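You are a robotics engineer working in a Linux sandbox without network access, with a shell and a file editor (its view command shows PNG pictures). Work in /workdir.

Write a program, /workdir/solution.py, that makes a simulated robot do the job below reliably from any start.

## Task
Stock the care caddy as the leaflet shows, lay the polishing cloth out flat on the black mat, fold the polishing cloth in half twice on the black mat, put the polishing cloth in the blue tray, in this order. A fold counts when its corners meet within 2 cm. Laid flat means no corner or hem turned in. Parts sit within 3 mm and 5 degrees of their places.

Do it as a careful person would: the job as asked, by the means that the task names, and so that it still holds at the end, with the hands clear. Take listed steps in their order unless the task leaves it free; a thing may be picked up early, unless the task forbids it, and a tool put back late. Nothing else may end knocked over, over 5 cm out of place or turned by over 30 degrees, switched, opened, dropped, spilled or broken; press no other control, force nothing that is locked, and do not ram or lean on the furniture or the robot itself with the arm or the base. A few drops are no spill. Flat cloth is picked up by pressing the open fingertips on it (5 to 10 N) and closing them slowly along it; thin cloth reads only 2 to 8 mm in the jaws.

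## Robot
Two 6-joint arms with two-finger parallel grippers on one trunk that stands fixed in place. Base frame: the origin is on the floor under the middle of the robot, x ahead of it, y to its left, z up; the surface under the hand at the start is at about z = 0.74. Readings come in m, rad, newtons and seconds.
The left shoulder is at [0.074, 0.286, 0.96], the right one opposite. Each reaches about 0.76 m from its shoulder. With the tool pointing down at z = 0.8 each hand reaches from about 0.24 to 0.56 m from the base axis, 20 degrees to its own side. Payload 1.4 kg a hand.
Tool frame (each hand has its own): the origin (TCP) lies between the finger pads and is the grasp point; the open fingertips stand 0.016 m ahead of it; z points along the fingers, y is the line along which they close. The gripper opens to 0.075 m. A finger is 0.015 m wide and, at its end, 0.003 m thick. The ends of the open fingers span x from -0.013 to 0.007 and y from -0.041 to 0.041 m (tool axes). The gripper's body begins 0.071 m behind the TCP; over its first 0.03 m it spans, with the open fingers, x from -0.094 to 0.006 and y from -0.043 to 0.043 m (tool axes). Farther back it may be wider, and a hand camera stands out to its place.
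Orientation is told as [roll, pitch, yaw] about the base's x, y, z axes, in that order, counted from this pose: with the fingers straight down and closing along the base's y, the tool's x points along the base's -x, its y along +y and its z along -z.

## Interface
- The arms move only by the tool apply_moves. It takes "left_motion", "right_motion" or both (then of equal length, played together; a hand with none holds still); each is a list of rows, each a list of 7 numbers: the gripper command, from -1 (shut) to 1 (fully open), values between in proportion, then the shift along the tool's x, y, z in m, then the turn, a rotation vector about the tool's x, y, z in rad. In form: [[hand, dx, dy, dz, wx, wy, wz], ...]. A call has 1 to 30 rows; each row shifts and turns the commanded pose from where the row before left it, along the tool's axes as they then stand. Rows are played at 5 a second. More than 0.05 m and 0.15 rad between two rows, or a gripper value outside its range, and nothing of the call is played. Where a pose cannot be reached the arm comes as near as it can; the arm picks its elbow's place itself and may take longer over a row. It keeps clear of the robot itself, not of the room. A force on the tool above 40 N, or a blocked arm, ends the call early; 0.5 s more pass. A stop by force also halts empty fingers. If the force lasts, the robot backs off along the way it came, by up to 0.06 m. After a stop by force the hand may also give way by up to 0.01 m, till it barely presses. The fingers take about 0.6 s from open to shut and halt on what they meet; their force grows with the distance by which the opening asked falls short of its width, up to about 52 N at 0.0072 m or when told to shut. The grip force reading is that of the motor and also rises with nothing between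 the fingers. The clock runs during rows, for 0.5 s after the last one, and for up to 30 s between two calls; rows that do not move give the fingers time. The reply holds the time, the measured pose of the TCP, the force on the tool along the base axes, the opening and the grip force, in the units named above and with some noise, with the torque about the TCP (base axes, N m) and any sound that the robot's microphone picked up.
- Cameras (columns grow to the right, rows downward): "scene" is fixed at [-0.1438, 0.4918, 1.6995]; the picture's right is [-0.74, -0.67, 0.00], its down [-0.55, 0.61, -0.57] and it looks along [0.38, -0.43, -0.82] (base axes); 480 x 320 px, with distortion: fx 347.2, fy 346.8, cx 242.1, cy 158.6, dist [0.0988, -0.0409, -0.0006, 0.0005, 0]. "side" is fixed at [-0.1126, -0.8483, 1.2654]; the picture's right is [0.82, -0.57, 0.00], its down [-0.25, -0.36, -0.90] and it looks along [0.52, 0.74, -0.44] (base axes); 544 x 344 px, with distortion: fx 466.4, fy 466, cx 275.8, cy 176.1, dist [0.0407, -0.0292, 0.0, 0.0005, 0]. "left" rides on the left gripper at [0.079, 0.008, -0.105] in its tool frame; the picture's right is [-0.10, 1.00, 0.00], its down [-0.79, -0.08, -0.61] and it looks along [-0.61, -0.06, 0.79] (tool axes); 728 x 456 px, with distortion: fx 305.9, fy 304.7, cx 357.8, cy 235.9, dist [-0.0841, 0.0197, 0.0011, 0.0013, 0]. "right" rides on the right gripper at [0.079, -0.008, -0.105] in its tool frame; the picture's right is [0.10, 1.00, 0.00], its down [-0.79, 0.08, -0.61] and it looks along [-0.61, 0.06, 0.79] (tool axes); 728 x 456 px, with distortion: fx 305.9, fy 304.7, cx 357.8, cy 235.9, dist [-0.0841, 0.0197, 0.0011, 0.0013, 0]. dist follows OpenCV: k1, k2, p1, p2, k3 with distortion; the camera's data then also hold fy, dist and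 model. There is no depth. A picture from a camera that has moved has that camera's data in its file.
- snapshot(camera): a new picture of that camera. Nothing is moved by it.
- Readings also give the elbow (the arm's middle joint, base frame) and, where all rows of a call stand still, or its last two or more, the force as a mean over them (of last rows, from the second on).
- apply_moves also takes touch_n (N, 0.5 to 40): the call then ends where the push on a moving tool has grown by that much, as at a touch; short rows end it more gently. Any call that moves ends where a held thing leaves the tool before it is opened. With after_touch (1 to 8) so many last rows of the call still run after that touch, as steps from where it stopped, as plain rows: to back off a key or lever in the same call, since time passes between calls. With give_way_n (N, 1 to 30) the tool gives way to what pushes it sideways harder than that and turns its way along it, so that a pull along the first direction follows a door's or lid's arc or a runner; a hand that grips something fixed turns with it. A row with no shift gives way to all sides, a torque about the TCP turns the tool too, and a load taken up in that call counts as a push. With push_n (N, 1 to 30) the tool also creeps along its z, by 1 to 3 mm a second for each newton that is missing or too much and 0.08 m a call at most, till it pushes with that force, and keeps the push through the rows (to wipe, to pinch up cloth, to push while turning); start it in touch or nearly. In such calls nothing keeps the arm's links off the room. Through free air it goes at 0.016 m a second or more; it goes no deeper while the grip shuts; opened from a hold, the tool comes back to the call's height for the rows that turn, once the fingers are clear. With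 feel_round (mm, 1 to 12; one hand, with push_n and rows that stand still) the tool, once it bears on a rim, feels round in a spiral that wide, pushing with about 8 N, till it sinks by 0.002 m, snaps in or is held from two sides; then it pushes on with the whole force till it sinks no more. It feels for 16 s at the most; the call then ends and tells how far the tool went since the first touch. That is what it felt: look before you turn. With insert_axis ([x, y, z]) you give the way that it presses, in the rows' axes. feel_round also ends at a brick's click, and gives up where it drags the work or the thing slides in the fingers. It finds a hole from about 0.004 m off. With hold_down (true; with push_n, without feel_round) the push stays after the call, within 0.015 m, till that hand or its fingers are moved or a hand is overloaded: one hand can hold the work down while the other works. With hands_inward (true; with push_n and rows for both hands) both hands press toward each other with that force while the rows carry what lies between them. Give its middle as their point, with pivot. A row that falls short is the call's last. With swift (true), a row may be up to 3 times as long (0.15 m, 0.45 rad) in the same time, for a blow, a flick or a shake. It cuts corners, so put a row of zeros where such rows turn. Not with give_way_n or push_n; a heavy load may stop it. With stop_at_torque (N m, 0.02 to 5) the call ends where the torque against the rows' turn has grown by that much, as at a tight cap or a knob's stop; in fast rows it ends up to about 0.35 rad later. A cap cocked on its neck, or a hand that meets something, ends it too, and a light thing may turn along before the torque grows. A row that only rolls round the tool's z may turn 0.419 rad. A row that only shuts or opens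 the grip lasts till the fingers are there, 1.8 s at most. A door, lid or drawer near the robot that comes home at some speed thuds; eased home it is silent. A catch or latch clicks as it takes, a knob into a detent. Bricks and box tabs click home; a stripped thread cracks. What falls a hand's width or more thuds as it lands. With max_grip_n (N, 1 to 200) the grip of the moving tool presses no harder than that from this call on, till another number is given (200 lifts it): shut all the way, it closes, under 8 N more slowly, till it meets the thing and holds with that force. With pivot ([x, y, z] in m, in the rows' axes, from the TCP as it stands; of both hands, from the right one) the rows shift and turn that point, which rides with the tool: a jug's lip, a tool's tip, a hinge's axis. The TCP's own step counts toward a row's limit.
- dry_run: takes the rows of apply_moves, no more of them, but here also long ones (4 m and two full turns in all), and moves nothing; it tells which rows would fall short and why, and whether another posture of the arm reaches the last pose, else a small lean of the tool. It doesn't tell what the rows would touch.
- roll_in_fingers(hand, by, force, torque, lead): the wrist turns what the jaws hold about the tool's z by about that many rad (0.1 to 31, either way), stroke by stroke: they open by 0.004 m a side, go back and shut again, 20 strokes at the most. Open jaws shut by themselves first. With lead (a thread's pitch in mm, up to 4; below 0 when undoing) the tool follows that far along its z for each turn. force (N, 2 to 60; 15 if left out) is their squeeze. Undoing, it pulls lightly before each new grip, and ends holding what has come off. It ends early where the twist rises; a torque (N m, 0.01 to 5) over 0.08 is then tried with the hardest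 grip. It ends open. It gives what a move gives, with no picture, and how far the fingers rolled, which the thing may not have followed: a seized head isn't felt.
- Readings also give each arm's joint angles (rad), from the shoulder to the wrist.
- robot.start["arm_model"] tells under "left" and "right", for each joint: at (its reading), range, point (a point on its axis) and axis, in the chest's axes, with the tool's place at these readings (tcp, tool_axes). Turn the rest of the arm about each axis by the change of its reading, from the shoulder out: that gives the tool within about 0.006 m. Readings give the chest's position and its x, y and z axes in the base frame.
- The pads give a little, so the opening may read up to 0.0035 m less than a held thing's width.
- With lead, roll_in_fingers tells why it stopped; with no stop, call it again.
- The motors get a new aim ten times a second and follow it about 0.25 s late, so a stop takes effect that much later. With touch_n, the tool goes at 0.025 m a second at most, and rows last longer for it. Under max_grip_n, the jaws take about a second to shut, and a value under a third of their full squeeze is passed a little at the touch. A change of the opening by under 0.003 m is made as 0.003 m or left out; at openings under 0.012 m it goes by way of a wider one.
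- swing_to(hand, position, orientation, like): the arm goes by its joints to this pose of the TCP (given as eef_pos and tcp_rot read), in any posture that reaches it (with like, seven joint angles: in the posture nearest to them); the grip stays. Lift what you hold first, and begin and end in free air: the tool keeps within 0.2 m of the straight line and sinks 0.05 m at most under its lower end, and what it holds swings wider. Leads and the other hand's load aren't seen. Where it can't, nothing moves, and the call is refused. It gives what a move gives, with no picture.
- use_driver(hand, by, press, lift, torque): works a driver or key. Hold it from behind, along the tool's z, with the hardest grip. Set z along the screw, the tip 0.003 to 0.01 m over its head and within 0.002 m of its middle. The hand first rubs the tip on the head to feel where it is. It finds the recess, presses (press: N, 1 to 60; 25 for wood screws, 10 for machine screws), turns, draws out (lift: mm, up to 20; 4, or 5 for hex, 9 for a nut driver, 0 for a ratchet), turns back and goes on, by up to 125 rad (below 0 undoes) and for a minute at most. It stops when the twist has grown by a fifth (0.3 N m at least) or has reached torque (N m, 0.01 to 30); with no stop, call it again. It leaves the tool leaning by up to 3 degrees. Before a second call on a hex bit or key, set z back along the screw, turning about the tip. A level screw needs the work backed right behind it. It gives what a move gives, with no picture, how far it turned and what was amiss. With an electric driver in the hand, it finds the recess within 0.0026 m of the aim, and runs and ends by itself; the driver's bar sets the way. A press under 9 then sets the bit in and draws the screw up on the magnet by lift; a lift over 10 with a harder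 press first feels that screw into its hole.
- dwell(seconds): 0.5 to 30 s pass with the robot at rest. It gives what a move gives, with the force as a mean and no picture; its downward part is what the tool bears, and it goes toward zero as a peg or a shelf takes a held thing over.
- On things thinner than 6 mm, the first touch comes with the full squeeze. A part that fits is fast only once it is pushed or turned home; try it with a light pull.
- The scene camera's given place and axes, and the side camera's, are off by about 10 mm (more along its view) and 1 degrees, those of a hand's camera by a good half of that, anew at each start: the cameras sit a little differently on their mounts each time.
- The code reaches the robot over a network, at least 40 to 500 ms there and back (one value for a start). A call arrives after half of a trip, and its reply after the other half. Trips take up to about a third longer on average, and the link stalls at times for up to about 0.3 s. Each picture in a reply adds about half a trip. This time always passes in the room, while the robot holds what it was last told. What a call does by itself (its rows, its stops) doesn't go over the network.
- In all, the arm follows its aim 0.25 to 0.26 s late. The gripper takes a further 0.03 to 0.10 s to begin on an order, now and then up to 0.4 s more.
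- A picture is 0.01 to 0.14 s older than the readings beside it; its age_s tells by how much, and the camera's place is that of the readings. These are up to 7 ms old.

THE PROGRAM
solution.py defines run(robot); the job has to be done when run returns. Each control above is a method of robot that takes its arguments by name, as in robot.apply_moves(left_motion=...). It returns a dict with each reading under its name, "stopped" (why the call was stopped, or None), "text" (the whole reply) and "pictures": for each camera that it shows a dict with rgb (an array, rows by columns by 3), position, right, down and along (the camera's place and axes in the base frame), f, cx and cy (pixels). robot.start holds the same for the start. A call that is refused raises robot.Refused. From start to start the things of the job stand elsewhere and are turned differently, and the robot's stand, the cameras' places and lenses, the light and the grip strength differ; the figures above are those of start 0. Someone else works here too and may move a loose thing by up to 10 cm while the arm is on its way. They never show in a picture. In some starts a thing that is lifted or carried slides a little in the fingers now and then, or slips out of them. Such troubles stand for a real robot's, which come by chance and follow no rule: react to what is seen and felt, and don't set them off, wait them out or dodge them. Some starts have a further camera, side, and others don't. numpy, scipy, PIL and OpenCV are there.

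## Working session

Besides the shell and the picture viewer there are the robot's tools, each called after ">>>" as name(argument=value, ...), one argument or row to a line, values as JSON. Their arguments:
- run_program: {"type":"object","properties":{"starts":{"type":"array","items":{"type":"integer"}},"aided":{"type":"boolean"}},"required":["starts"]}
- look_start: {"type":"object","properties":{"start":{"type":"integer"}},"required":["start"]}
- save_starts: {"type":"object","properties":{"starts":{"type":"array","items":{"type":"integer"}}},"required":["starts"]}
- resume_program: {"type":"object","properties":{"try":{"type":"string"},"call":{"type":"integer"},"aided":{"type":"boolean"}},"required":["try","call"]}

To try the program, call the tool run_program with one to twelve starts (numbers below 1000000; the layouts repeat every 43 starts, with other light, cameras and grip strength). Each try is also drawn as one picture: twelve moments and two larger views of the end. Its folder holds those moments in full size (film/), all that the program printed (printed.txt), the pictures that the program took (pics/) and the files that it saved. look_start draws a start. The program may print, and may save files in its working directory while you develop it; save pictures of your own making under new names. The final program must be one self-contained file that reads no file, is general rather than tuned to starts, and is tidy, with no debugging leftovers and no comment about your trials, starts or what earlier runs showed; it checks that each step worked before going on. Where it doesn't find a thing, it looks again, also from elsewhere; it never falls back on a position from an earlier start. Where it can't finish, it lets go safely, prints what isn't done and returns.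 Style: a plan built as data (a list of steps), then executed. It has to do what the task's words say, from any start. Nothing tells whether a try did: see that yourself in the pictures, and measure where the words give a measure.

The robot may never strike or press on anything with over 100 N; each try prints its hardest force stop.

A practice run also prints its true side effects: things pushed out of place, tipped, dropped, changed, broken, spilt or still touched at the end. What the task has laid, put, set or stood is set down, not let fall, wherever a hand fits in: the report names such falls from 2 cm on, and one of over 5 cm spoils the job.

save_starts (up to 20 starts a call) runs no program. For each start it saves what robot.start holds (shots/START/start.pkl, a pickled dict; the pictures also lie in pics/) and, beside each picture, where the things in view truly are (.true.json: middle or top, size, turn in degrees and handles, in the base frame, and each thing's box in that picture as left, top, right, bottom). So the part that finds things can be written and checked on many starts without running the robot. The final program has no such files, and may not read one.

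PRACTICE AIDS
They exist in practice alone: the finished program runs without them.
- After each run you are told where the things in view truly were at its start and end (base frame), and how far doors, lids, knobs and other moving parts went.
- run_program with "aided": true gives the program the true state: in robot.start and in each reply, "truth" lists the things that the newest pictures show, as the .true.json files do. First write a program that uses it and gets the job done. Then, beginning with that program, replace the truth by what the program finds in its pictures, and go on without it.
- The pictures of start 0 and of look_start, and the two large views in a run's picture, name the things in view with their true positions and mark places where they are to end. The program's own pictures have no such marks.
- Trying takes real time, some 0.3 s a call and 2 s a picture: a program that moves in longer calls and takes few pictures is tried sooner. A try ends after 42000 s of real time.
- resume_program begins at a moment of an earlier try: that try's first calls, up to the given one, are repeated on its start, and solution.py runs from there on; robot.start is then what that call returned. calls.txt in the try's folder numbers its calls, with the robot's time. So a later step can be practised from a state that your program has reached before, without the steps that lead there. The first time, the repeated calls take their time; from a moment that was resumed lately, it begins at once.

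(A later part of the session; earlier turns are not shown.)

```bash
cd /workdir; cat src/h_cloth_hands.py; cat src/m_plan.py
```

```text
class Grasp:
    """A place to pinch the cloth, the way into the cloth from there, and the tip that it was measured from."""

    def __init__(self, point, inward, tip=None):
        self.point, self.inward, self.tip = np.array(point, float), inward, tip


class Track:
    """One hand's way with the cloth: its poses from the pinch on, and how far it turns on the way."""

    def __init__(self, side, grasp, cost, poses, turn=0.0):
        self.side, self.grasp, self.cost, self.poses, self.turn = side, grasp, cost, poses, turn
        self.bulk = None

    def inward(self):
        return rot(self.turn * UP) @ self.grasp.inward


class ClothHands:
    """Finding the cloth, and pinching, sliding and releasing it."""

    WIDTH, FORCE, DEPTH = 0.045, 7.0, 0.026
    ROUNDS, LEVEL = 2, 1.0

    def __init__(self, cell):
        self.cell, self.hands = cell, cell.hands
        self.seen = self.quad = None

    @property
    def middle(self):
        return at_height(self.cell.mat.place, MAT_Z)

    def on_ground(self, point):
        return at_height(point, self.cell.ground(point))

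    def footprint(self, views, centre, half, step=0.001):
        things, walls = [[thing for name, thing in self.cell.room.things.items() if name in names] for names in ([*HOLES, "caddy"], ["leaflet"])]
        return Footprint(views, centre, half, self.cell.ground(centre) + 0.003, things, step, walls)

    def close_up(self, side, centre, half=0.1):
        return self.footprint([self.cell.look(side)], centre, half)

    @staticmethod
    def tip_in(cloth, near, outward, within=0.045):
        tip = cloth.outermost(near, outward, within)
        if tip is None:
            raise Hindered("the cloth is not where it was seen")
        return tip

    def view_of_mat(self, side):
        """A picture, set right by the mat's edges where it shows them."""
        view, mat = self.cell.look(side), self.cell.mat
        cloth = ndimage.binary_dilation(view.cached(clothiness) > 0.7, iterations=6)
        seen = sight(view, mat, mat.place, (10, 5, 3), [0.008] * 3 + [0.015] * 3, cloth)
        if seen and seen[2] > 0.6:
            view.pose = view.tool @ nudge(seen[0]) @ view.mount
        return view

    def look_round(self, centre, views):
        """The cloth near this point, from as many more pictures as it takes to see all its edge."""
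        side = "left" if centre[1] > self.middle[1] else "right"
        for back, yaw in [(0.16, -0.35), (0.13, 0.45), (0.05, -1.1), (0.05, 1.1)]:
            views = views + [self.cell.look_at(side, centre, back, 0.22, yaw)]
            cloth = self.footprint(views, centre, 0.26)
            if len(views) > 1 and cloth.free.all():
                break
        return cloth

    def find(self):
        """Looks for the cloth on the mat, and round the mat if it is not there."""
        cell, (x, y, _) = self.cell, self.middle
        with contextlib.suppress(Hindered):
            cell.travel({side: cell.stance(side, [max(x - 0.06, 0.27), y + hand.sign * 0.21, 1.06], -hand.sign * 0.9)
                         for side, hand in self.hands.items()}, dict.fromkeys(SIDES, OPEN_WIDTH), rest=1)
        views = [self.view_of_mat(side) for side in SIDES]
        rough = self.footprint(views, self.middle, 0.56, 0.004)
        places = [rough.middle] * bool(rough.area > 0.006) + list(self.middle + [[0.12, 0.36, 0], [-0.1, 0.36, 0], [0, -0.3, 0], [-0.15, 0, 0]])
        for place in places:
            on_mat = cell.ground(place) == MAT_Z
            self.seen = self.footprint(views, place, 0.28)
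            if not (on_mat and self.seen.area > 0.006 and self.seen.free.all()):
                self.seen = self.look_round(place, views * on_mat)
            if self.seen.area > 0.006:
                self.quad = Quad(self.seen)
                return
        raise Trouble("the polishing cloth was not found")

    def on_mat(self):
        return bool(np.all(np.abs(apply(inverse(level_frame(self.cell.mat.place)), self.seen.outline)[:, :2]) < MAT_HALF))

    def holds(self, side):
        return self.hands[side].grip < -0.9 and 0.0005 < self.hands[side].width < 0.03

    def on_table(self, side, points, yaws, width):
        """For each yaw, the least lean (nan if there is none) at which both fingertips can stand on this point, or on each of several."""
        leans, fitting = np.radians([0, 8, 16, -8, 24, 32, -16, 40]), True
        for point in np.atleast_2d(points):
            poses = with_tips_at(point, tool_axes(np.asarray(yaws, float)[:, None], leans))
            beyond = shifted(poses, 0.025 * UP + 0.012 * level(self.cell.radial(side, point)))
            fitting &= (self.cell.room_at(side, poses, width + 0.005) > 0.002) & (self.cell.room_at(side, beyond, width) > 0.002)
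        return np.where(fitting.any(axis=1), leans[fitting.argmax(axis=1)], np.nan)

    def options(self, side, points, ridge, width=WIDTH):
        """Ways to set the fingers on these points, as (cost, yaw, lean); best with the ridge between them along that heading."""
        radial = self.cell.radial(side, np.atleast_2d(points)[0])
        yaws = radial + wrap(ridge - radial + np.radians(np.arange(0, 360, 15)))
        return sorted((0.5 * abs(wrap(yaw - ridge, math.pi)) + 0.8 * abs(lean) + 0.1 * abs(yaw - radial), yaw, lean)
                      for yaw, lean in zip(yaws, self.on_table(side, points, yaws, width)) if np.isfinite(lean))

    def along(self, side, stations, yaw, lean, turn):
        """Poses through stations (point, share of the turn done); the last stands on the table. None if out of reach."""
        poses = []
        for point, share in stations[:-1]:
            poses.append(self.cell.leaning(side, point, tool_axes(yaw + share * turn, lean * max(0.0, 1 - 2 * share))))
            if poses[-1] is None:
                return None
        end = stations[-1][0]
        last = self.on_table(side, end, [yaw + turn], 0.03)[0]
        if np.isfinite(last):
            return poses + [with_tips_at(end, tool_axes(yaw + turn, last))]
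        last = self.cell.leaning(side, end + 0.008 * UP, tool_axes(yaw + turn), width=0.03)
        return None if last is None else poses + [last]

    def track(self, side, grasp, option, stations, turn=0.0):
        cost, yaw, lean = option
        poses = self.along(side, stations, yaw, lean, turn) if stations else []
        if poses is None:
            return None
        poses = [with_tips_at(grasp.point, tool_axes(yaw, lean))] + poses
        return Track(side, grasp, cost + 0.8 * math.acos(min(1.0, -poses[-1][2, 2])) + 3 * abs(poses[-1][2, 1]), poses, turn)

    def teams(self, tracks, count=3):
        """The cheapest few choices (cost, a track for each hand that has any) in which the arms keep clear of each other."""
        waiting = {side: [Track(side, None, 0.0, [self.cell.home(side)])] for side in SIDES if side not in tracks}
        pairs = itertools.product(*[filter(None, {**tracks, **waiting}[side]) for side in SIDES])
        found = []
        for pair in sorted(pairs, key=lambda pair: pair[0].cost + pair[1].cost):
            for track in pair:
                track.bulk = track.bulk or self.cell.bulk_at(track.side, track.poses, self.WIDTH)
            if between(pair[0].bulk, pair[1].bulk).min() > 0.012:
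                found.append((pair[0].cost + pair[1].cost, [track for track in pair if track.grasp]))
                if len(found) == count:
                    break
        return found

    def pick(self, teams, width=WIDTH):
        """The cheapest of these teams that the robot itself lets through."""
        for _, team in sorted(teams, key=lambda team: team[0])[:8]:
            closer = {track.side: [0, -0.015 * self.hands[track.side].sign * (len(team) - 1), 0] for track in team}
            if self.cell.can({track.side: [shifted(track.poses[0], closer[track.side])] + track.poses for track in team}, width):
                return team
        raise Hindered("the hands cannot get at the cloth there")

    def hover(self, poses, width, height=0.065):
        """Brings the fingers over these poses at that width; a hand with none goes home."""
        cell = self.cell
        goals = {side: cell.above(side, poses[side], height) if side in poses else cell.home(side) for side in SIDES}
        cell.travel(goals, dict.fromkeys(poses, width), rest=1)

    def approach(self, poses):
        """Brings the fingertips exactly over these poses, close above the cloth."""
        self.cell.move({side: [raised(pose, 0.018), raised(pose, 0.009)] for side, pose in poses.items()}, speed=0.12, rest=1)
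        self.cell.rig.trim(list(poses))

    def press(self, poses, force):
        """Sets the fingertips down at these poses, and leans on both alike with about this force."""
        self.approach(poses)
        self.cell.move(poses, speed=0.12, rest=2)
        for _ in range(self.ROUNDS):
            goals = {}
            for side, pose in poses.items():
                hand, now = self.hands[side], self.cell.pose(side)
                over = hand.force[2] - force
                turn = rot(self.LEVEL * (rotvec(pose[:3, :3] @ now[:3, :3].T) @ now[:3, 0]) * now[:3, 0])
                goals[side] = with_tips_at(tips_of(hand.goal) + np.clip(over / (1200 if over > 0 else 450), -0.012, 0.012) * UP, turn @ hand.goal[:3, :3])
            self.cell.rig.go(goals, rest=1)

    def touch(self, poses, force):
        """Lets the shut fingertips creep down at these poses till they bear on the cloth."""
        self.approach(poses)
        self.cell.move({side: raised(pose, 0.002) for side, pose in poses.items()}, speed=0.12)
        self.cell.rig.play({side: [(self.hands[side].goal, -1.0)] * 4 for side in poses}, push_n=force)

    def pinch(self, poses, width=WIDTH, force=FORCE, lift=0.04):
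        """Presses the open fingertips on the cloth, closes them and lifts a little. Returns the hands that hold it."""
        cell, hands = self.cell, {side: self.hands[side] for side in poses}
        self.press(poses, force)
        grips = [grip_for(w) for w in np.linspace(width, 0.006, round(width / 0.009))] + [-1.0]
        for _ in range(2):
            if not cell.rig.play({side: [(hand.goal, grip) for grip in grips if grip <= max(hand.grip, -1.0)] for side, hand in hands.items()}):
                break
        cell.move({side: cell.above(side, pose, lift) for side, pose in poses.items()}, dict.fromkeys(poses, -1.0), speed=0.12, persist=True)
        return [side for side in poses if self.holds(side)]

    def carry(self, ways, speed=0.13):
        """Takes the hands through these poses, and on past any that they cannot quite reach."""
        while self.cell.move(ways, speed=speed, persist=True) and self.cell.rig.legs_left:
            ways = {side: way[-self.cell.rig.legs_left:] for side, way in ways.items()}

    def lower(self, sides):
        """Brings those of these hands that hold the cloth in the air over the mat, and down."""
        cell, ways = self.cell, {}
        for side in sides:
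            point = cell.tips(side)
            if self.holds(side) and point[2] > MAT_Z + 0.03:
                spot = np.clip(point, np.maximum(self.middle - 0.16, [0.3, -1, 0]), self.middle + 0.16)
                ways[side] = [cell.stance(side, at_height(spot, z), heading(cell.pose(side)[:3, 1]) - math.pi / 2) for z in (point[2], MAT_Z + 0.008)]
        if ways:
            self.carry(ways)

    def lift_off(self, sides):
        self.cell.move({side: self.cell.above(side, self.cell.pose(side), 0.06) for side in sides}, persist=True)

    def let_go(self, inwards, width=WIDTH, wipe=0.0):
        """Opens the fingers on the table, the inner one staying where it is; wipes outward by so much, and lifts them."""
        cell, paths = self.cell, {}
        self.lower(inwards)
        for side, inward in inwards.items():
            closing = cell.pose(side)[:3, 1] * [1, 1, 0]
            away = -width / 2 * (closing @ inward) * closing
            paths[side] = [(shifted(self.hands[side].goal, share * away), grip_for(share * width)) for share in (0.25, 0.5, 0.75, 1, 1)]
        if cell.rig.play(paths):
            cell.set_grips(dict.fromkeys(inwards, grip_for(width)), 3)
        if wipe:
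            cell.shift({side: 0.006 * UP - wipe * inward for side, inward in inwards.items()}, speed=0.06)
        self.lift_off(inwards)

    def put_down(self):
        """Lowers whatever the hands hold to the mat, and opens them."""
        holding = [side for side in SIDES if self.holds(side)]
        if holding:
            self.let_go(dict.fromkeys(holding, np.zeros(3)))

    def strokes(self, side, start, end, yaw=None):
        """Tracks on which the shut fingertips slide along the table from start to end, best at this yaw."""
        return [Track(side, Grasp(start, unit(start - end)), cost, [with_tips_at(point, tool_axes(yaw, lean)) for point in (start, end)])
                for cost, yaw, lean in self.options(side, [start, end], self.cell.radial(side, start) if yaw is None else yaw, 0.01)[:9]]

    def slide(self, team, force=4.0):
        """Presses the shut fingertips on the cloth and draws it along their tracks."""
        self.hover({track.side: track.poses[0] for track in team}, 0.0, 0.035)
        self.touch({track.side: track.poses[0] for track in team}, force)
        self.cell.shift({track.side: (track.poses[1] - track.poses[0])[:3, 3] for track in team}, speed=0.06, push_n=force)
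        self.lift_off([track.side for track in team])

    def drag(self, sides, start, by):
        """One of these hands draws the cloth along from a point."""
        start = at_height(start, MAT_Z)
        self.slide(self.pick([team for side in sides for team in self.teams({side: self.strokes(side, start, start + by)})], 0.0))


def always():
    return True


@dataclasses.dataclass
class Step:
    """A step of the job. Each try does the first of its actions whose condition holds, and then looks."""

    name: str
    actions: list
    done: Callable
    tries: int
    look: Callable = always
    put_down: Callable = always
    fall_back: "Step" = None


def make_plan(cell):
    stocking, cloth = Stocking(cell), Folding(cell)
    flat = Step("lay the polishing cloth out flat on the black mat", [(always, cloth.spread)],
                cloth.is_flat, 32, cloth.find, cloth.put_down)
    return [
        Step("find the black mat, the care caddy and the blue tray", [(always, cell.survey)], lambda: cell.caddy is not None, 2),
        *[Step(f"stand the {part.name} in its hole in the care caddy", [(always, partial(stocking.stock, part))],
               partial(stocking.has_stocked, part), 9, put_down=stocking.put_down) for part in PARTS],
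        Step("find the polishing cloth", [(always, cloth.find)], lambda: cloth.quad is not None, 2),
        flat,
        Step("fold the polishing cloth in half", [(cloth.is_flat, cloth.fold_once)],
             cloth.is_halved, 2, cloth.find, cloth.put_down, flat),
        Step("fold the polishing cloth in half again", [(cloth.is_halved, cloth.fold_again)],
             cloth.is_quartered, 4, cloth.find, cloth.put_down, flat),
        Step("put the polishing cloth in the blue tray", [(cloth.is_over_tray, cloth.centre_in_tray), (cloth.is_bundle, cloth.put_away)],
             cloth.is_in_tray, 4, cloth.find_in_tray, cloth.put_down, flat),
        Step("draw the hands clear", [(always, cell.withdraw)], cell.is_withdrawn, 2),
    ]


def carry_out(step, mishaps):
    """Tries a step till it is seen to be done; true if it is."""
    for _ in range(step.tries):
        action = next((action for applies, action in step.actions if applies()), None)
        if step.done() or action is None:
            break
        begin(step)
        try:
            action()
        except mishaps as mishap:
            print(f"{step.name}: {mishap}"); say('MISHAP', mishap, short_trace() if not isinstance(mishap, Trouble) else '')
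            step.put_down()
        tag('over'); step.look(); after(step)
    return step.done()


def run(robot):
    cell = Cell(robot)
    plan, mishaps = make_plan(cell), (Trouble, robot.Refused, ValueError, IndexError)
    index, fresh_starts = first_step(plan), 4
    try:
        while index < len(plan):
            step = plan[index]
            if carry_out(step, mishaps):
                index += 1
            elif step.fall_back and fresh_starts:
                index, fresh_starts = plan.index(step.fall_back), fresh_starts - 1; say('FALL BACK')
            else:
                raise Trouble("a step could not be finished")
    except mishaps as mishap:
        print(f"Stopped, since {mishap}. Not done: " + "; ".join(step.name for step in plan[index:-1])); say('STOPPED', mishap, short_trace())
        with contextlib.suppress(*mishaps):
            plan[index].put_down()
            cell.withdraw()
```

```bash
cd /workdir; cat dev/x_k.py dev/x_dev.py; cat dev/hooks.py; cat dev/mk.sh
```

```text
KEEP, HUMP_TO, DEEP, JAWS, CLEAR = 0.0, 0.03, 0.013, 0.038, 0.003
def bear(h, side, pose, force, rounds=2):
    hand = h.hands[side]
    for _ in range(rounds):
        now = h.cell.pose(side); over = hand.force[2] - force
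        turn = rot((rotvec(pose[:3, :3] @ now[:3, :3].T) @ now[:3, 0]) * now[:3, 0])
        h.cell.rig.go({side: with_tips_at(tips_of(hand.goal) + np.clip(over / (1200 if over > 0 else 450), -0.012, 0.012) * UP, turn @ hand.goal[:3, :3])}, rest=2)
    th, z = h.cell.pose(side)[2, 1], h.cell.tips(side)[2] - MAT_Z
    say(f'      tilt {math.degrees(th):.2f} z {z*1000:.2f} F', hand.force.round(1), 'T', np.round(h.cell.rig.reply[side + '_ft_torque'], 2), 'xy', I(h.cell.tips(side)[:2])); return th, z
def rockhump(h, side, beside=0.05, F=10.0, W=0.07, W2=0.028, amp=4.0, keep=0.5, scan=True):
    cell, quad = h.cell, h.quad; sign = h.hands[side].sign; i = 2 if side == 'left' else 1
    ahead, inward = level(quad.yaw), level(quad.yaw - sign*math.pi/2); edge = at_height(quad.corners[i] - beside*ahead, MAT_Z)
    axes = tool_axes(heading(inward), h.on_table(side, edge, [heading(inward)], W)[0])
    h.hover({side: with_tips_at(edge, axes)}, W, 0.09); edge = at_height(h.close_up(side, quad.corners[i], 0.12).corner(quad.corners[i], quad.inwards[i], 0.038), MAT_Z) - beside*ahead
    pose = with_tips_at(edge + 0.01*inward, axes); k0 = corners(); h.press({side: pose}, F)
    def at(a): return with_tips_at(tips_of(pose), axes @ rot([a, 0, 0]))
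    s = np.sign(at(0.01)[2, 1]); bear(h, side, pose, F, 0)
    p = bear(h, side, at(s*math.radians(amp)), F)
    if scan: [bear(h, side, at(s*math.radians(a)), F, 1) for a in (amp/2, 0, -amp/2)]
    m = bear(h, side, at(-s*math.radians(amp)), F)
    t0 = (p[0] + m[0])/2 - (p[1] - m[1])/(W + 0.003); say('   level at', round(math.degrees(t0), 2))
    bear(h, side, at(s*t0), F, 3); stage(h, [side], 'level')
    cell.rig.play({side: [(shifted(h.hands[side].goal, -keep*(W - w)/2*ahead), grip_for(w)) for w in np.linspace(W, W2, 7)[1:]]}); stage(h, [side], 'hump'); bear(h, side, pose, F, 0)
    pose = shifted(pose, -keep*(W - W2)/2*ahead)
    cell.move({side: [raised(pose, 0.012), raised(pose, 0.04)]}, speed=0.1)
    cell.move({side: raised(with_tips_at(edge - 0.01*inward, axes), 0.06)}, {side: 1.0}, rest=2); stage(h, [side], 'arch'); say('   moved', I(corners() - k0))

I = lambda v: str((np.array(v)*1000).round().astype(int).tolist()).replace(' ', '')
def corners(): return np.array(TR()['own_corners'])
def label(g):
    if not isinstance(g, Grasp) or not TR(): return g if not isinstance(g, Grasp) else '?'
    d = np.linalg.norm((corners() - g.tip)[:, :2], axis=1); return f"{np.argmin(d)}{'' if np.sort(d)[1] > 0.035 else '+'}" if d.min() < 0.022 else '-'
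def short_trace(): return ' | '.join(l.strip()[-70:] for l in traceback.format_exc().splitlines() if ('File' in l and 'solution' in l) or 'Error' in l)[-500:]
def state(h, t):
    if h.quad is None: return
    k = corners(); D = np.linalg.norm(k[:, None]-k[None], axis=2); f, q = h.seen, h.quad; more = ''
    if f.area > 0.06 or t[0] != 'S':
        ids = [int(np.argmin(np.linalg.norm(k-p, axis=1))) for p in q.corners]
        more = f"sides {I(q.sides)} fill {q.fill:.3f} dent {I(q.dent)} yaw {math.degrees(q.yaw):.0f} "
        if t[0] == 'S': more += f"off {I((q.middle-h.best_place())[:2])} miss {I(q.missing)} blunt {I(q.blunt)} true {I([(k[i]-p)@w for i, p, w in zip(ids, q.corners, q.inwards)])} z {I(k[ids, 2]-0.744)}"
        else: more += f"box {I(q.box)} mat {int(h.on_mat())} " + (f"at {I(k - np.r_[k.mean(0)[:2], MAT_Z])} MAX {D.max()*1000:.0f} xy {np.linalg.norm((k[:, None]-k[None])[..., :2], axis=2).max()*1000:.0f}" if D.max() < 0.12 else "MEET " + str({f'{i}{j}': int(D[i, j]*1000) for i in range(4) for j in range(i) if D[i, j] < 0.12}).replace(' ', '').replace("'", '') + f" z {I(k[:, 2] - MAT_Z)}")
        if t[0] == 'T': more += f" tray {I(np.abs(h.in_tray_axes(f.outline)).max(0))} mid {I(h.in_tray_axes(f.middle))} top {TR()['top_z']}"
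    say('STATE', t, f"open {TR()['lies_open']} area {f.area:.4f}", more); checkpoint(h.cell, h)
def checkpoint(c, h=None):
    os.makedirs('ck', exist_ok=True)
    st = {k: v for k, v in c.rig.robot.start.items() if k != 'pictures'}
    if not os.path.exists('ck/start.pkl'): pickle.dump(dict(st, pictures={s: c.rig.robot.start['pictures'][s] for s in SIDES}), open('ck/start.pkl', 'wb'))
    more = dict(things={n: (type(t).__name__, t.__dict__) for n, t in c.room.things.items()}, tray=c.tray.place, caddy=c.caddy.place)
    k = _STATE['stocking']; more['loose'] = [p.name for p in k.loose]; more['poses'] = {p.name: v for p, v in k.poses.items()}
    pickle.dump(dict(hands={s: {k: v for k, v in h.__dict__.items() if k != 'arm'} for s, h in c.hands.items()}, errors={s: a.errors for s, a in c.arms.items()},
                     sightings=pickle.dumps([]), mat=c.mat.place, truth=dict(_STATE['truth']), calls=_STATE['calls'], **more), open(f"ck/{_STATE['calls']}.pkl", 'wb'))
def parts_by_truth(c):
    for p in PARTS:
        if TR(p.name): c.room.things[p.name] = p.post(standing(at_height(TR(p.name)['centre'], TR(p.name)['foot_top_z'][0])))
_KINDS = {'lay the': 'S', 'find the polishing': 'S', 'fold the polishing cloth in half again': 'G', 'fold the': 'F', 'put the': 'T'}
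def kind(step): return next((v for k, v in _KINDS.items() if step.name.startswith(k)), None)
def begin(step):
    _STATE['n'] = _STATE.get('n', -1) + (kind(step) is not None); _STATE['label'] = f"{kind(step)}{_STATE['n']}" if kind(step) else ''
    tag(('over ' if step.name.startswith('find the pol') else 'do ') + _STATE['label'] if kind(step) else 'survey' if step.name.startswith('find') else 'stock')
def tag(t): _STATE['tag'] = 'over ' + _STATE['label'] if t == 'over' else t
def after(step):
    if kind(step) and TR(): state(_STATE['cloth'], _STATE['label'])
    elif not kind(step) and _STATE['cell'].caddy is not None: checkpoint(_STATE['cell'])
_WORDS = next((l.split()[1:] for l in open('/workdir/dev/resume.txt') if l.strip() and l.split()[0] == os.path.basename(os.getcwd())[:3]), [])
def first_step(plan):
    c, h, k = _STATE['cell'], plan[6].actions[0][1].__self__, plan[1].put_down.__self__; _STATE.update(cloth=h, stocking=k)
    if _WORDS == ['cloth']:
        tag('survey'); c.survey(); parts_by_truth(c); return 6
    if not _WORDS: return 0
    d = pickle.load(open(f'/workdir/runs/{_WORDS[0]}/ck/{_WORDS[1]}.pkl', 'rb'))
    for s in SIDES: 'probe' in _WORDS[2] or c.hands[s].__dict__.update(d['hands'][s]); c.arms[s].errors = d['errors'][s]
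    c.mat, c.tray, c.caddy = Mat(d['mat']), Tray(d['tray']), Caddy(d['caddy']); _STATE['truth'] = d['truth']; _STATE['calls'] = d['calls']
    for n, (cls, x) in d['things'].items(): t = globals()[cls].__new__(globals()[cls]); t.__dict__.update(x); c.room.things[n] = t
    if 'loose' in d: k.loose = [p for p in PARTS if p.name in d['loose']]; k.poses = {p: d['poses'][p.name] for p in PARTS if p.name in d['poses']}
    def look(t='S'): _STATE['label'] = t + 'r'; tag('over'); h.find_in_tray() if t == 'T' else h.find(); state(h, t + 'r'); tag('do')
    def upto(n): del plan[n:]
    for n in ' '.join(_WORDS[2:]).split(';'):
        try: result = eval(n, dict(globals(), c=c, h=h, k=k, look=look, plan=plan, upto=upto))
        except Exception: say('ERROR', short_trace()); result = None
    return result if type(result) is int else len(plan)
def probe(h, places):
    c = h.cell; x, y, _ = h.middle
    c.travel({side: c.stance(side, [max(x - 0.06, 0.27), y + hand.sign * 0.21, 1.06], -hand.sign * 0.9) for side, hand in h.hands.items()}, dict.fromkeys(SIDES, OPEN_WIDTH), rest=1)
    class Done(Exception): pass
    def stop(poses, *a): raise Done(str({s: (round(math.degrees(heading(p[:3, 1]))) - 90, round(math.degrees(math.acos(-p[2, 2])))) for s, p in poses.items()}))
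    h.hover = stop
    for dx, dy, yaw in places:
        q = h.quad = Quad.__new__(Quad); q.yaw = math.radians(yaw); q.middle = h.best_place() + [dx, dy, 0.003]
        q.corners = q.middle + 0.2 * level(q.yaw + np.radians([-135, -45, 45, 135]))
        try: h.fold_once()
        except Done as e: say('ok', dx, dy, yaw, e)
        except Hindered as e: say('no', dx, dy, yaw)
STOPS, BESIDE, SHRINK, SHORT, WATCH = [], 0.076, 0.009, 0.024, True
def stage(h, sides, name):
    if not TR() or not WATCH: return
    t = _STATE['tag']; tag('st ' + name); [h.cell.look(s) for s in sides[:1]]; tag(t); k = corners(); o = np.mean([h.cell.tips(s) for s in sides], axis=0)
    say('   ST', name, *[f'{i}:' + I(k[i] - at_height(o, MAT_Z)) for i in range(4)], 'z', I(o[2] - MAT_Z), 'w', I([h.hands[s].width*10 for s in sides]), 'top', I(TR()['top_z'] - MAT_Z), 'F', h.hands[sides[0]].force.round(0))
def knob(**k): globals().update(k)
_run = run
def run(robot):
    robot = Spy(robot)
    if len(_WORDS) > 1: robot.start = pickle.load(open(f'/workdir/runs/{_WORDS[0]}/ck/start.pkl', 'rb'))
    try: _run(robot)
    except Exception: say('CRASH', short_trace())
    say('END')

# ---------------- development hooks ----------------
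import pickle, time, os, sys, traceback
np.set_printoptions(precision=3, suppress=True, linewidth=200)
_LOG = open('log.txt', 'w')
_STATE = dict(calls=0, truth={}, t0=time.time(), shots=0, t=0, label='G', was='')
def say(*a):
    print(f"[{_STATE['calls']} t{_STATE['t']} r{time.time()-_STATE['t0']:.0f}]", *a, file=_LOG, flush=True)
def TR(name='polishing cloth'):
    return _STATE['truth'].get(name)
class Spy:
    def __init__(self, robot):
        self._r = robot; self.start = robot.start; self.Refused = robot.Refused
        _STATE['truth'].update({t['name']: t for t in robot.start.get('truth', [])})
    def __getattr__(self, name):
        f = getattr(self._r, name)
        def call(**kw):
            r = f(**kw); _STATE['calls'] += 1; _STATE['t'] = r.get('t', _STATE['t'])
            _STATE['truth'].update({t['name']: t for t in r.get('truth', [])})
            odd = {k: v for k, v in r.items() if k not in ('text', 'truth', 'pictures', 't', 'taken') and not k.startswith(('left_', 'right_', 'chest')) and 'joints allow' not in k and k != 'stops so far' and v is not None}
            if odd and name != 'dry_run': say('   note', name, {k: v for k, v in kw.items() if 'motion' not in k}, str(odd)[:330])
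            if name == 'dry_run' and 'short' in r['text']: print(_STATE['calls'], 'DRY', {k: v for k, v in odd.items()}, file=_CALLS, flush=True)
            return r
        return call
    def __getstate__(self): return dict(start=self.start)
    def __setstate__(self, d): self.__dict__.update(d); self._r = None
_look = Cell.look
def _spy_look(self, side, *a, **k):
    v = _look(self, side, *a, **k); _STATE['shots'] += 1
    os.makedirs('views', exist_ok=True)
    v.name = f"{_STATE['calls']:03d}_{side}"
    d = {k: x for k, x in v.__dict__.items() if k not in ('images', 'hidden', 'rgb')}
    d['png'] = cv2.imencode('.png', v.rgb)[1]; d['hid'] = np.packbits(v.hidden); d['truth'] = dict(_STATE['truth']); d['tag'] = _STATE.get('tag')
    d['tools'] = {s: self.pose(s) for s in SIDES}; d['widths'] = {s: self.hands[s].width for s in SIDES}; d['mat'] = None if self.mat is None else self.mat.place
    pickle.dump(d, open(f'views/{v.name}.pkl', 'wb'))
    return v
Cell.look = _spy_look
def tag(t): _STATE['tag'] = t
_CALLS = open('calls.log', 'w')
_take = Rig.take
def _spy_take(self, reply):
    r = _take(self, reply); c = _STATE.get('cell')
    if c: print(_STATE['calls'], _STATE['t'], sys._getframe(2).f_code.co_name, *[f"{s[0]} tips {((c.tips(s) - MAT_Z*UP)*1000).round().astype(int).tolist()} aim {((h.aim - h.pose)[:3, 3]*1000).round().astype(int).tolist()} F {h.force.round(1).tolist()} w {h.width*1000:.1f} tilt {c.pose(s)[2, 1]*1000:.0f} |".replace(', ', ',') for s, h in self.hands.items()], file=_CALLS, flush=True)
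    return r
Rig.take = _spy_take
_cell = Cell.__init__
def _spy_cell(self, robot): _cell(self, robot); _STATE['cell'] = self
Cell.__init__ = _spy_cell
#!/bin/bash
cd /workdir; cat src/*.py "$@" > solution.py; python3 -m py_compile solution.py && wc -l solution.py; date
```

```bash
cd /workdir; cat src/f_cell.py src/g_cloth_sight.py
```

```text
class Cell:
    """The robot in true coordinates: moves, pictures and the lie of the table."""

    def __init__(self, robot):
        self.rig = Rig(robot)
        self.hands = self.rig.hands
        self.calibration = Calibration(self.rig)
        self.arms = self.calibration.arms
        self.room = Room()
        self.mat = self.tray = self.caddy = None

    def pose(self, side):
        return self.arms[side].now()

    def tips(self, side):
        return tips_of(self.pose(side))

    def radial(self, side, point):
        return heading(np.asarray(point[:2]) - self.hands[side].arm.base[:2])

    def balls(self, side, poses, width):
        arm = self.hands[side].arm
        return arm_balls(arm, arm.solve(poses), width)

    def bulk(self, side, q, width):
        """The arm's balls both where it truly is and where the robot takes it to be, at one posture or several."""
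        model = self.arms[side]
        q = np.atleast_2d(q)
        return arm_balls(model.arm, np.stack([q, q - model.bend(model.loads(q.mean(axis=0)), model.errors)]), width)

    def bulk_at(self, side, poses, width):
        return self.bulk(side, self.hands[side].arm.solve(np.array(poses)), width)

    def room_at(self, side, poses, width, skip=()):
        """How much room the arm has at a pose, or at each of several; -1 where it cannot get there."""
        arm = self.hands[side].arm
        q = arm.solve(poses)
        return np.where(self.arms[side].allows(q), self.room.clearance(arm_balls(arm, q, width), skip), -1.0)

    def leaning(self, side, point, axes, least=0.0, width=0.0):
        """The pose with the fingertips at this point that leans out from these axes no more than it must."""
        leans = least + np.radians(np.arange(0, 86, 5))
        poses = with_tips_at(point, rot(np.outer(leans, level(self.radial(side, point) - math.pi / 2))) @ axes)
        fitting = np.flatnonzero(self.room_at(side, poses, width) > 0.004)
        return poses[fitting[0]] if len(fitting) else None

    def above(self, side, pose, height):
        """A pose drawn back from this one by that height, leaning out if the arm's reach asks for it."""
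        back = -height * unit(pose[:3, 2] - UP)
        found = self.leaning(side, tips_of(pose) + back, pose[:3, :3])
        return self.hands[side].arm.nearest(shifted(pose, back)) if found is None else found

    def stance(self, side, point, yaw=None, least=0.0):
        yaw = self.radial(side, point) if yaw is None else yaw
        pose = self.leaning(side, np.array(point, float), tool_axes(yaw), least)
        if pose is None:
            raise Hindered(f"the {side} hand cannot reach {np.round(point, 2)}")
        return pose

    def home(self, side):
        middle = 0.0 if self.mat is None else self.mat.place[1]
        return self.stance(side, [0.27, middle + self.hands[side].sign * 0.42, 0.98])

    def move(self, goals, grips=None, **options):
        """Moves the hands to true poses, or through lists of them. Returns why it stopped early, or None."""
        readings = {side: [self.arms[side].reading_for(pose) for pose in (goal if isinstance(goal, list) else [goal])]
                    for side, goal in goals.items()}
        return self.rig.go(readings, grips, **options)

    def can(self, ways, width):
        """Whether the robot itself would let the hands through these poses; a hand with none goes home."""
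        paths = {}
        for side in SIDES:
            way = ways.get(side, [self.home(side)])
            point = tips_of(way[0])
            way = [self.stance(side, [max(point[0], 0.28), point[1], max(point[2], 0.88)])] + way
            paths[side] = [(self.arms[side].reading_for(pose), grip_for(width)) for pose in way]
        return self.rig.foresee(paths)

    def shift(self, shifts, grips=None, **options):
        return self.rig.go({side: shifted(self.hands[side].goal, by) for side, by in shifts.items()}, grips, **options)

    def bend(self, side, changes, **options):
        """Turns joints by each of these changes in turn, leaving the others where friction holds them."""
        hand = self.hands[side]
        return self.rig.go({side: list(hand.arm.forward(hand.arm.solve(hand.goal) + np.array(changes)))}, **options)

    def ground(self, point):
        return MAT_Z if np.all(np.abs(apply(inverse(level_frame(self.mat.place)), point)[:2]) < MAT_HALF) else TABLE_Z

    def set_grips(self, grips, rows=1):
        paths = {}
        for side, grip in grips.items():
            hand = self.hands[side]
            paths[side] = [(hand.goal, g) for g in np.linspace(hand.grip, grip, rows + 1)[1:]]
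        return self.rig.play(paths)

    def sweep(self, side, poses):
        """The arm's postures all along its way, by its joints, through these poses."""
        q = self.hands[side].arm.solve(np.array(poses))
        return np.vstack([np.linspace(a, b, 12) for a, b in zip(q, q[1:])])

    def way(self, side, start, goal, width):
        """The shortest of a few ways between two poses that keeps clear of the room."""
        ways = [[goal]]
        for height in (0.86, 0.92, 0.98):
            up, over = [self.leaning(side, at_height(tips_of(pose), max(height, tips_of(pose)[2])), pose[:3, :3], width=width)
                        for pose in (start, goal)]
            ways += [[pose for pose in via if pose is not None] + [goal] for via in ([up], [over], [up, over])]
        ways.append(ways[-1][:1] + [self.home(side)] + ways[-1][1:])
        rooms = []
        for way in ways:
            room = self.room.clearance(arm_balls(self.hands[side].arm, self.sweep(side, [start] + way), width))
            if room.min() > min(0.02, room[0], room[-1]) - 0.002:
                return way
            rooms.append(room.min())
        return ways[int(np.argmax(rooms))]

    def schedule(self, goals, widths):
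        """Stages, each a way for one hand or both, that take the hands to their goals clear of each other."""
        orders = [[goals]] + [[{side: goals[side]} for side in order] for order in (list(goals), list(goals)[::-1])]
        for side in SIDES:
            orders.append([{side: self.home(side)}] + [{s: goals[s]} for s in (other_side(side), side) if s in goals])
        tried = []
        for order in orders:
            now, stages, room = {side: self.pose(side) for side in SIDES}, [], []
            for stage in order:
                ways = {side: self.way(side, now[side], goal, widths[side]) for side, goal in stage.items()}
                legs = max(len(way) for way in ways.values())
                ends = {**now, **stage}
                sweeps = [self.sweep(side, ([now[side]] + ways.get(side, []) + [ends[side]] * legs)[:legs + 1]) for side in SIDES]
                room += list(between(*[self.bulk(side, q, widths[side]) for side, q in zip(SIDES, sweeps)]).min(axis=0))
                now = ends
                stages.append(ways)
            if min(room) > min(0.015, room[0], room[-1]) - 0.002:
                return stages
            tried.append((min(room), stages))
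        return max(tried, key=lambda t: t[0])[1]

    def travel(self, goals, widths=None, speed=0.25, rest=0):
        """Takes the hands through free air to these poses, with their fingers at these widths."""
        grips = {side: grip_for(width) for side, width in (widths or {}).items()}
        for _ in range(3):
            spans = {side: max(hand.width, (widths or {}).get(side, 0.0)) for side, hand in self.hands.items()}
            for stage in self.schedule(goals, spans):
                if self.move(stage, grips, speed=speed, rest=rest, by_joints=True, persist=True):
                    self.shift({side: [0, hand.sign * 0.03, 0.02] for side, hand in self.hands.items()})
                    break
            if all(np.dot(gap(self.pose(side), goal), (1, 0.2)) < 0.03 for side, goal in goals.items()):
                return
        raise Hindered("a hand could not get to where it was sent")

    def withdraw(self):
        self.travel({side: self.home(side) for side in SIDES}, dict.fromkeys(SIDES, OPEN_WIDTH))

    def is_withdrawn(self):
        return all(gap(self.pose(side), self.home(side))[0] < 0.04 for side in SIDES)

    def look(self, side):
        view = self.arms[side].adopt(View(self.rig.picture(side)))
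        other = other_side(side)
        view.hide_balls(*self.balls(other, self.pose(other), self.hands[other].width))
        view.hide_ledge(TRUNK_X + 0.006, TRUNK_Z)
        return view

    def look_at(self, side, point, back, height, yaw=0.0):
        """A picture taken with the open hand this far short of a point, at this height over the table."""
        point = at_height(point, TABLE_Z + height) - back * level(yaw)
        with contextlib.suppress(Hindered):
            self.travel({side: self.stance(side, [max(point[0], 0.25), *point[1:]], yaw)}, {side: OPEN_WIDTH}, rest=1)
        return self.look(side)

    def learn(self, views, landmarks, reaches=(12, 6, 3)):
        """Fits the arms' errors anew, with what these pictures show of the landmarks."""
        for view in views:
            for landmark in landmarks:
                seen = sight(view, landmark, landmark.place, reaches, [0.01] * 3 + [0.02] * 3)
                if seen and seen[2] > 0.5:
                    self.calibration.note(view, landmark, *seen[:2], landmark.place)
        self.calibration.refit()
        for view in views:
            self.arms[view.side].settle(view)

    def find(self, kind, side, views, hidden=False):
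        """The tray or the caddy, on this hand's side of the mat; looks from other places if these pictures do not show it."""
        centre = self.mat.place[:2] + [0.0, self.hands[side].sign * 0.34]
        stances = [(0.03, 0.28, 0.0), (0.1, 0.3, 0.5), (0.1, 0.3, -0.5), (-0.08, 0.24, 0.0)]
        while True:
            score, found = max([(0.0, None)] + [locate(view, kind, centre, 0.19, 30, hidden) for view in views], key=lambda f: f[0])
            if score > 0.3:
                self.room.things[kind.name] = (Rim if kind is Tray else Block)(*found.box())
                return found
            if not stances:
                raise Trouble(f"the {kind.name} was not found")
            views, hidden = [self.look_at(side, centre, *stances.pop(0))], False

    def find_mat(self):
        views = [self.arms[side].adopt(View(self.rig.robot.start["pictures"][side])) for side in SIDES]
        for side in SIDES + (None,):
            score, place = max((match_rectangle(view, Mat, (0.42, 0.0), 0.25) for view in views), key=lambda m: m[0])
            if score > 0.9:
                self.mat = Mat(place)
                return views
            if side is None:
                raise Trouble("the black mat was not found")
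            sign = self.hands[side].sign
            views.append(self.look_at(side, [0.4, sign * 0.12], 0.08, 0.3, -sign * 0.5))

    def survey(self):
        """Finds the mat, learns both arms' errors from views of it, and finds what stands round it."""
        views = self.find_mat()
        middle = self.mat.place
        for back, out, z, lean, turn in [(0.10, 0.20, 0.95, 0, -45), (0.12, 0.13, 1.06, 15, -10),
                                         (0.16, 0.14, 0.93, 0, 30), (-0.02, 0.20, 0.95, 0, -55)]:
            goals = {}
            for side, hand in self.hands.items():
                point = [max(middle[0] - back, 0.27), middle[1] + hand.sign * out, z - 0.016]
                yaw = self.radial(side, point) + hand.sign * math.radians(turn)
                goals[side] = self.stance(side, point, yaw, math.radians(lean))
            self.travel(goals, rest=1)
            views += [self.look(side) for side in SIDES]
        for view in views:
            score, place = match_rectangle(view, Mat, middle, 0.06)
            seen = score > 0.9 and sight(view, self.mat, place, (25, 14, 8, 4, 3), [0.02] * 3 + [0.05] * 3)
            if seen and seen[2] > 0.5:
                self.calibration.note(view, self.mat, *seen[:2], place)
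        self.learn(views, [])
        self.calibration.sightings.clear()
        self.learn(views, [self.mat])
        score, foot = match_leaflet(views, self.mat)
        if score < 0.4:
            score, foot = match_leaflet(views + [self.look_at("right", middle, 0.08, 0.3, 0.0)], self.mat)
        if score >= 0.4:
            sheet = frame(rot(foot[2] * UP) @ rot([0, 0.32, 0]), at_height(foot, TABLE_Z))
            self.room.things["leaflet"] = Block(sheet @ frame(np.eye(3), [0.045, 0, 0.14]), (0.05, LEAFLET_WIDTH / 2 + 0.02, 0.15))
        for side, hand in self.hands.items():
            beside = frame(np.eye(3), [0.5, self.mat.place[1] + hand.sign * 0.79, 0.72])
            self.room.things[side + " bench"] = Block(beside, (0.4, 0.2, 0.1))
        self.tray = self.find(Tray, "left", views)
        self.caddy = self.find(Caddy, "right", views)


class Tip:
    """A pointed place on the cloth's outline, the way into the cloth from it, and the chance that it is a corner."""

    def __init__(self, point, inward, index, chance=1.0):
        self.point, self.inward, self.index, self.chance = point, inward, index, chance


class Footprint:
    """The cloth as seen from above, put together from pictures."""

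    def __init__(self, views, centre, half, z, things=(), step=0.001, walls=()):
        self.grid, self.step = level_grid([*centre[:2], 0], (half, half), step, z), step
        lowest = np.full(self.grid.shape[:2], np.inf, np.float32)
        for view in views:
            pixels = view.project(self.grid)
            hidden = np.any([view.hidden] + [view.covered_by(thing.corners(), 4) for thing in things], axis=0)
            seen = sample((~hidden).astype(np.float32), pixels) > 0.99
            lowest = np.where(seen, np.minimum(lowest, sample(view.cached(clothiness), pixels)), lowest)
        for wall in walls:
            lowest[wall.distance(self.grid) < 0] = 0
        self.known = np.isfinite(lowest)
        mask = cv2.morphologyEx((self.known & (lowest > 1)).astype(np.uint8), cv2.MORPH_OPEN, None)
        count, labels, stats, _ = cv2.connectedComponentsWithStats(mask)
        self.area, self.middle, self.outline, self.free = 0.0, np.array(centre), np.zeros((0, 3)), np.zeros(0, bool)
        if count > 1:
            self.mask = ndimage.binary_fill_holes(labels == 1 + np.argmax(stats[1:, cv2.CC_STAT_AREA]))
            self.area = self.mask.sum() * step ** 2
            self.middle = self.grid[self.mask].mean(axis=0)
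            self.trace()

    def trace(self):
        """The outline, anticlockwise at even steps, and which of its points are truly the cloth's edge."""
        contour = max(cv2.findContours(self.mask.astype(np.uint8), cv2.RETR_EXTERNAL, cv2.CHAIN_APPROX_NONE)[0], key=len)[:, 0]
        free = ndimage.binary_erosion(self.known, iterations=3)[contour[:, 1], contour[:, 0]]
        points = ndimage.gaussian_filter1d(self.grid[contour[:, 1], contour[:, 0]], 1.0, axis=0, mode="wrap")
        if np.cross(points - self.middle, np.roll(points, -1, axis=0) - self.middle)[:, 2].sum() < 0:
            points, free = points[::-1], free[::-1]
        run = np.r_[0, np.cumsum(np.linalg.norm(np.diff(points, axis=0, append=points[:1]), axis=1))]
        at = np.arange(0, run[-1], self.step)
        self.outline = np.column_stack([np.interp(at, run, np.r_[column, column[0]]) for column in points.T])
        self.free = np.interp(at, run, np.r_[free, free[0]]) > 0.99

    def at(self, index):
        return self.outline[index % len(self.outline)]

    def straight_run(self, index, way, tolerance=0.004):
        """For how many steps the outline runs straight on from a point."""
        best = 0
        for length in range(20, min(320, len(self.outline) // 2), 5):
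            piece = self.at(index + way * np.arange(3, length))
            if np.ptp(piece @ np.cross(UP, unit(piece[-1] - piece[0]))) > tolerance + 0.02 * length * self.step:
                break
            best = length
        return best

    def tips(self, span=22, widest=2.3):
        if len(self.outline) < 6 * span:
            return []
        back, ahead = (np.roll(self.outline, k, axis=0) - self.outline for k in (span, -span))
        angles = np.arctan2(np.cross(ahead, back)[:, 2], np.sum(ahead * back, axis=1)) % (2 * math.pi)
        sharpest = angles == ndimage.minimum_filter1d(angles, 2 * span + 1, mode="wrap")
        clear = ndimage.minimum_filter1d(self.free, span + 1, mode="wrap")
        found = []
        for i in np.flatnonzero(sharpest & clear & (angles < widest)):
            inward = unit(unit(back[i]) + unit(ahead[i]))
            index = i - 8 + np.argmin(self.at(i + np.arange(-8, 9)) @ inward)
            around = self.mask[np.linalg.norm(self.grid - self.at(index), axis=2) < 0.05].mean()
            odds = math.exp(3.8 - 15.5 * around - 2.6 * max(angles[i] - 1.7, 0) + 34 * self.area)
            found.append(Tip(self.at(index), inward, index, odds / (1 + odds)))
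        return found

    def hem_chance(self, first, second):
        """The chance that two tips are the ends of one hem."""
        length, count = apart(first.point, second.point), len(self.outline)
        run = abs(wrap(first.index - second.index, count)) * self.step
        beside = (self.outline - first.point) @ np.cross(UP, unit(second.point - first.point))
        odds = 4 * first.chance * second.chance * math.exp(
            -18 * min(beside.max(), -beside.min()) - 40 * max(run - 0.3, 0) - 10 * max(0.26 - length, 0) - 89 * max(length - 0.285, 0))
        return odds / (1 + odds)

    def corner(self, near, inward, reach):
        """Where the two hems that run toward a place would meet, or None if they are not both in view."""
        offsets, meeting = self.outline[self.free] - near, np.array(near)
        hems = [rot(turn * UP) @ inward for turn in (math.pi / 4, -math.pi / 4)]
        for along, across in (hems, hems[::-1]):
            on_hem = (np.abs(offsets @ along - reach) < 0.03) & (np.abs(offsets @ across) < 0.03)
            if on_hem.sum() < 12:
                return None
            meeting += np.median(offsets[on_hem] @ across) * across
        return meeting

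    def bluntness(self, near, inward, depth=0.01):
        """How much seems cut off the square corner near a place."""
        offsets = self.grid[self.mask] - near
        within = offsets[np.linalg.norm(offsets, axis=1) < 0.06] @ inward
        return np.sum(within < within.min() + depth) * self.step ** 2 / (2 * depth) - depth / 2 if len(within) else 0.06

    def outermost(self, near, outward, within=0.045):
        """The point of the cloth's edge near a place that lies farthest in a direction, or None if it is not in view."""
        close = np.flatnonzero(np.linalg.norm((self.outline - near)[:, :2], axis=1) < within)
        index = close[np.argmax(self.outline[close] @ outward)] if len(close) else None
        return self.outline[index] if index is not None and self.free[index] and apart(self.outline[index], near) < within - 0.003 else None


class Quad:
    """The four straight sides that best fit a footprint; its corners go anticlockwise from the near right one."""

    def __init__(self, footprint):
        outline = footprint.outline
        box = cv2.boxPoints(cv2.minAreaRect((outline[:, :2] * 1000).astype(np.float32))) / 1000
        box = np.column_stack([box, outline[:4, 2]])
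        box = box[np.argsort(heading(box - box.mean(axis=0)))]
        lines, self.dent = [], 0.0
        for start, end, last in zip(box, np.roll(box, -1, axis=0), np.roll(box, 1, axis=0)):
            along, across = [(outline - start) @ way / (way @ way) for way in (end - start, last - start)]
            on_side = (np.abs(along - 0.5) < 0.36) & (across < 0.5)
            slope, offset = np.polyfit(along[on_side], across[on_side], 1) if on_side.sum() > 10 else (0, 0)
            lines.append(np.cross(*[at_height(start + s * (end - start) + (offset + slope * s) * (last - start), 1) for s in (0, 1)]))
            self.dent = max(self.dent, np.max((across - offset - slope * along)[on_side], initial=0) * apart(start, last))
        meetings = np.cross(lines, np.roll(lines, 1, axis=0))
        self.corners = np.array([at_height(point / point[2], box[0, 2]) for point in meetings])
        self.middle = self.corners.mean(axis=0)
        edges = np.roll(self.corners, -1, axis=0) - self.corners
        self.sides = np.linalg.norm(edges, axis=1)
        self.inwards = np.array([unit(unit(after) - unit(before)) for after, before in zip(edges, np.roll(edges, 1, axis=0))])
        self.missing = np.array([np.min((outline - corner) @ inward) for corner, inward in zip(self.corners, self.inwards)])
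        self.blunt = np.array([footprint.bluntness(corner, inward) for corner, inward in zip(self.corners, self.inwards)])
        self.yaw = heading(edges[0] - edges[2] + np.cross(edges[1] - edges[3], UP))
        self.size = np.array([self.sides[::2].mean(), self.sides[1::2].mean()])
        self.box = np.array([apart(*box[:2]), apart(*box[1:3])])
        self.fill = footprint.area / self.box.prod()


def clothiness(rgb):
    """Over 1 where the picture shows the yellow cloth."""
    yellow = yellowness(rgb)
    logs = log_colours(rgb)
    tint = np.median(np.append(yellow[(np.abs(yellow) < 0.25) & (np.abs(greenness(rgb)) < 0.1)], 0.0))
    glare = np.clip((np.exp(logs[..., :2].min(axis=2)) - 215) / 30, 0, 1)
    needed = 0.30 - 0.24 * glare
    return (np.minimum((yellow - tint) / needed, 3) * (logs[..., 0] > logs[..., 1] - 0.1)).astype(np.float32)
```

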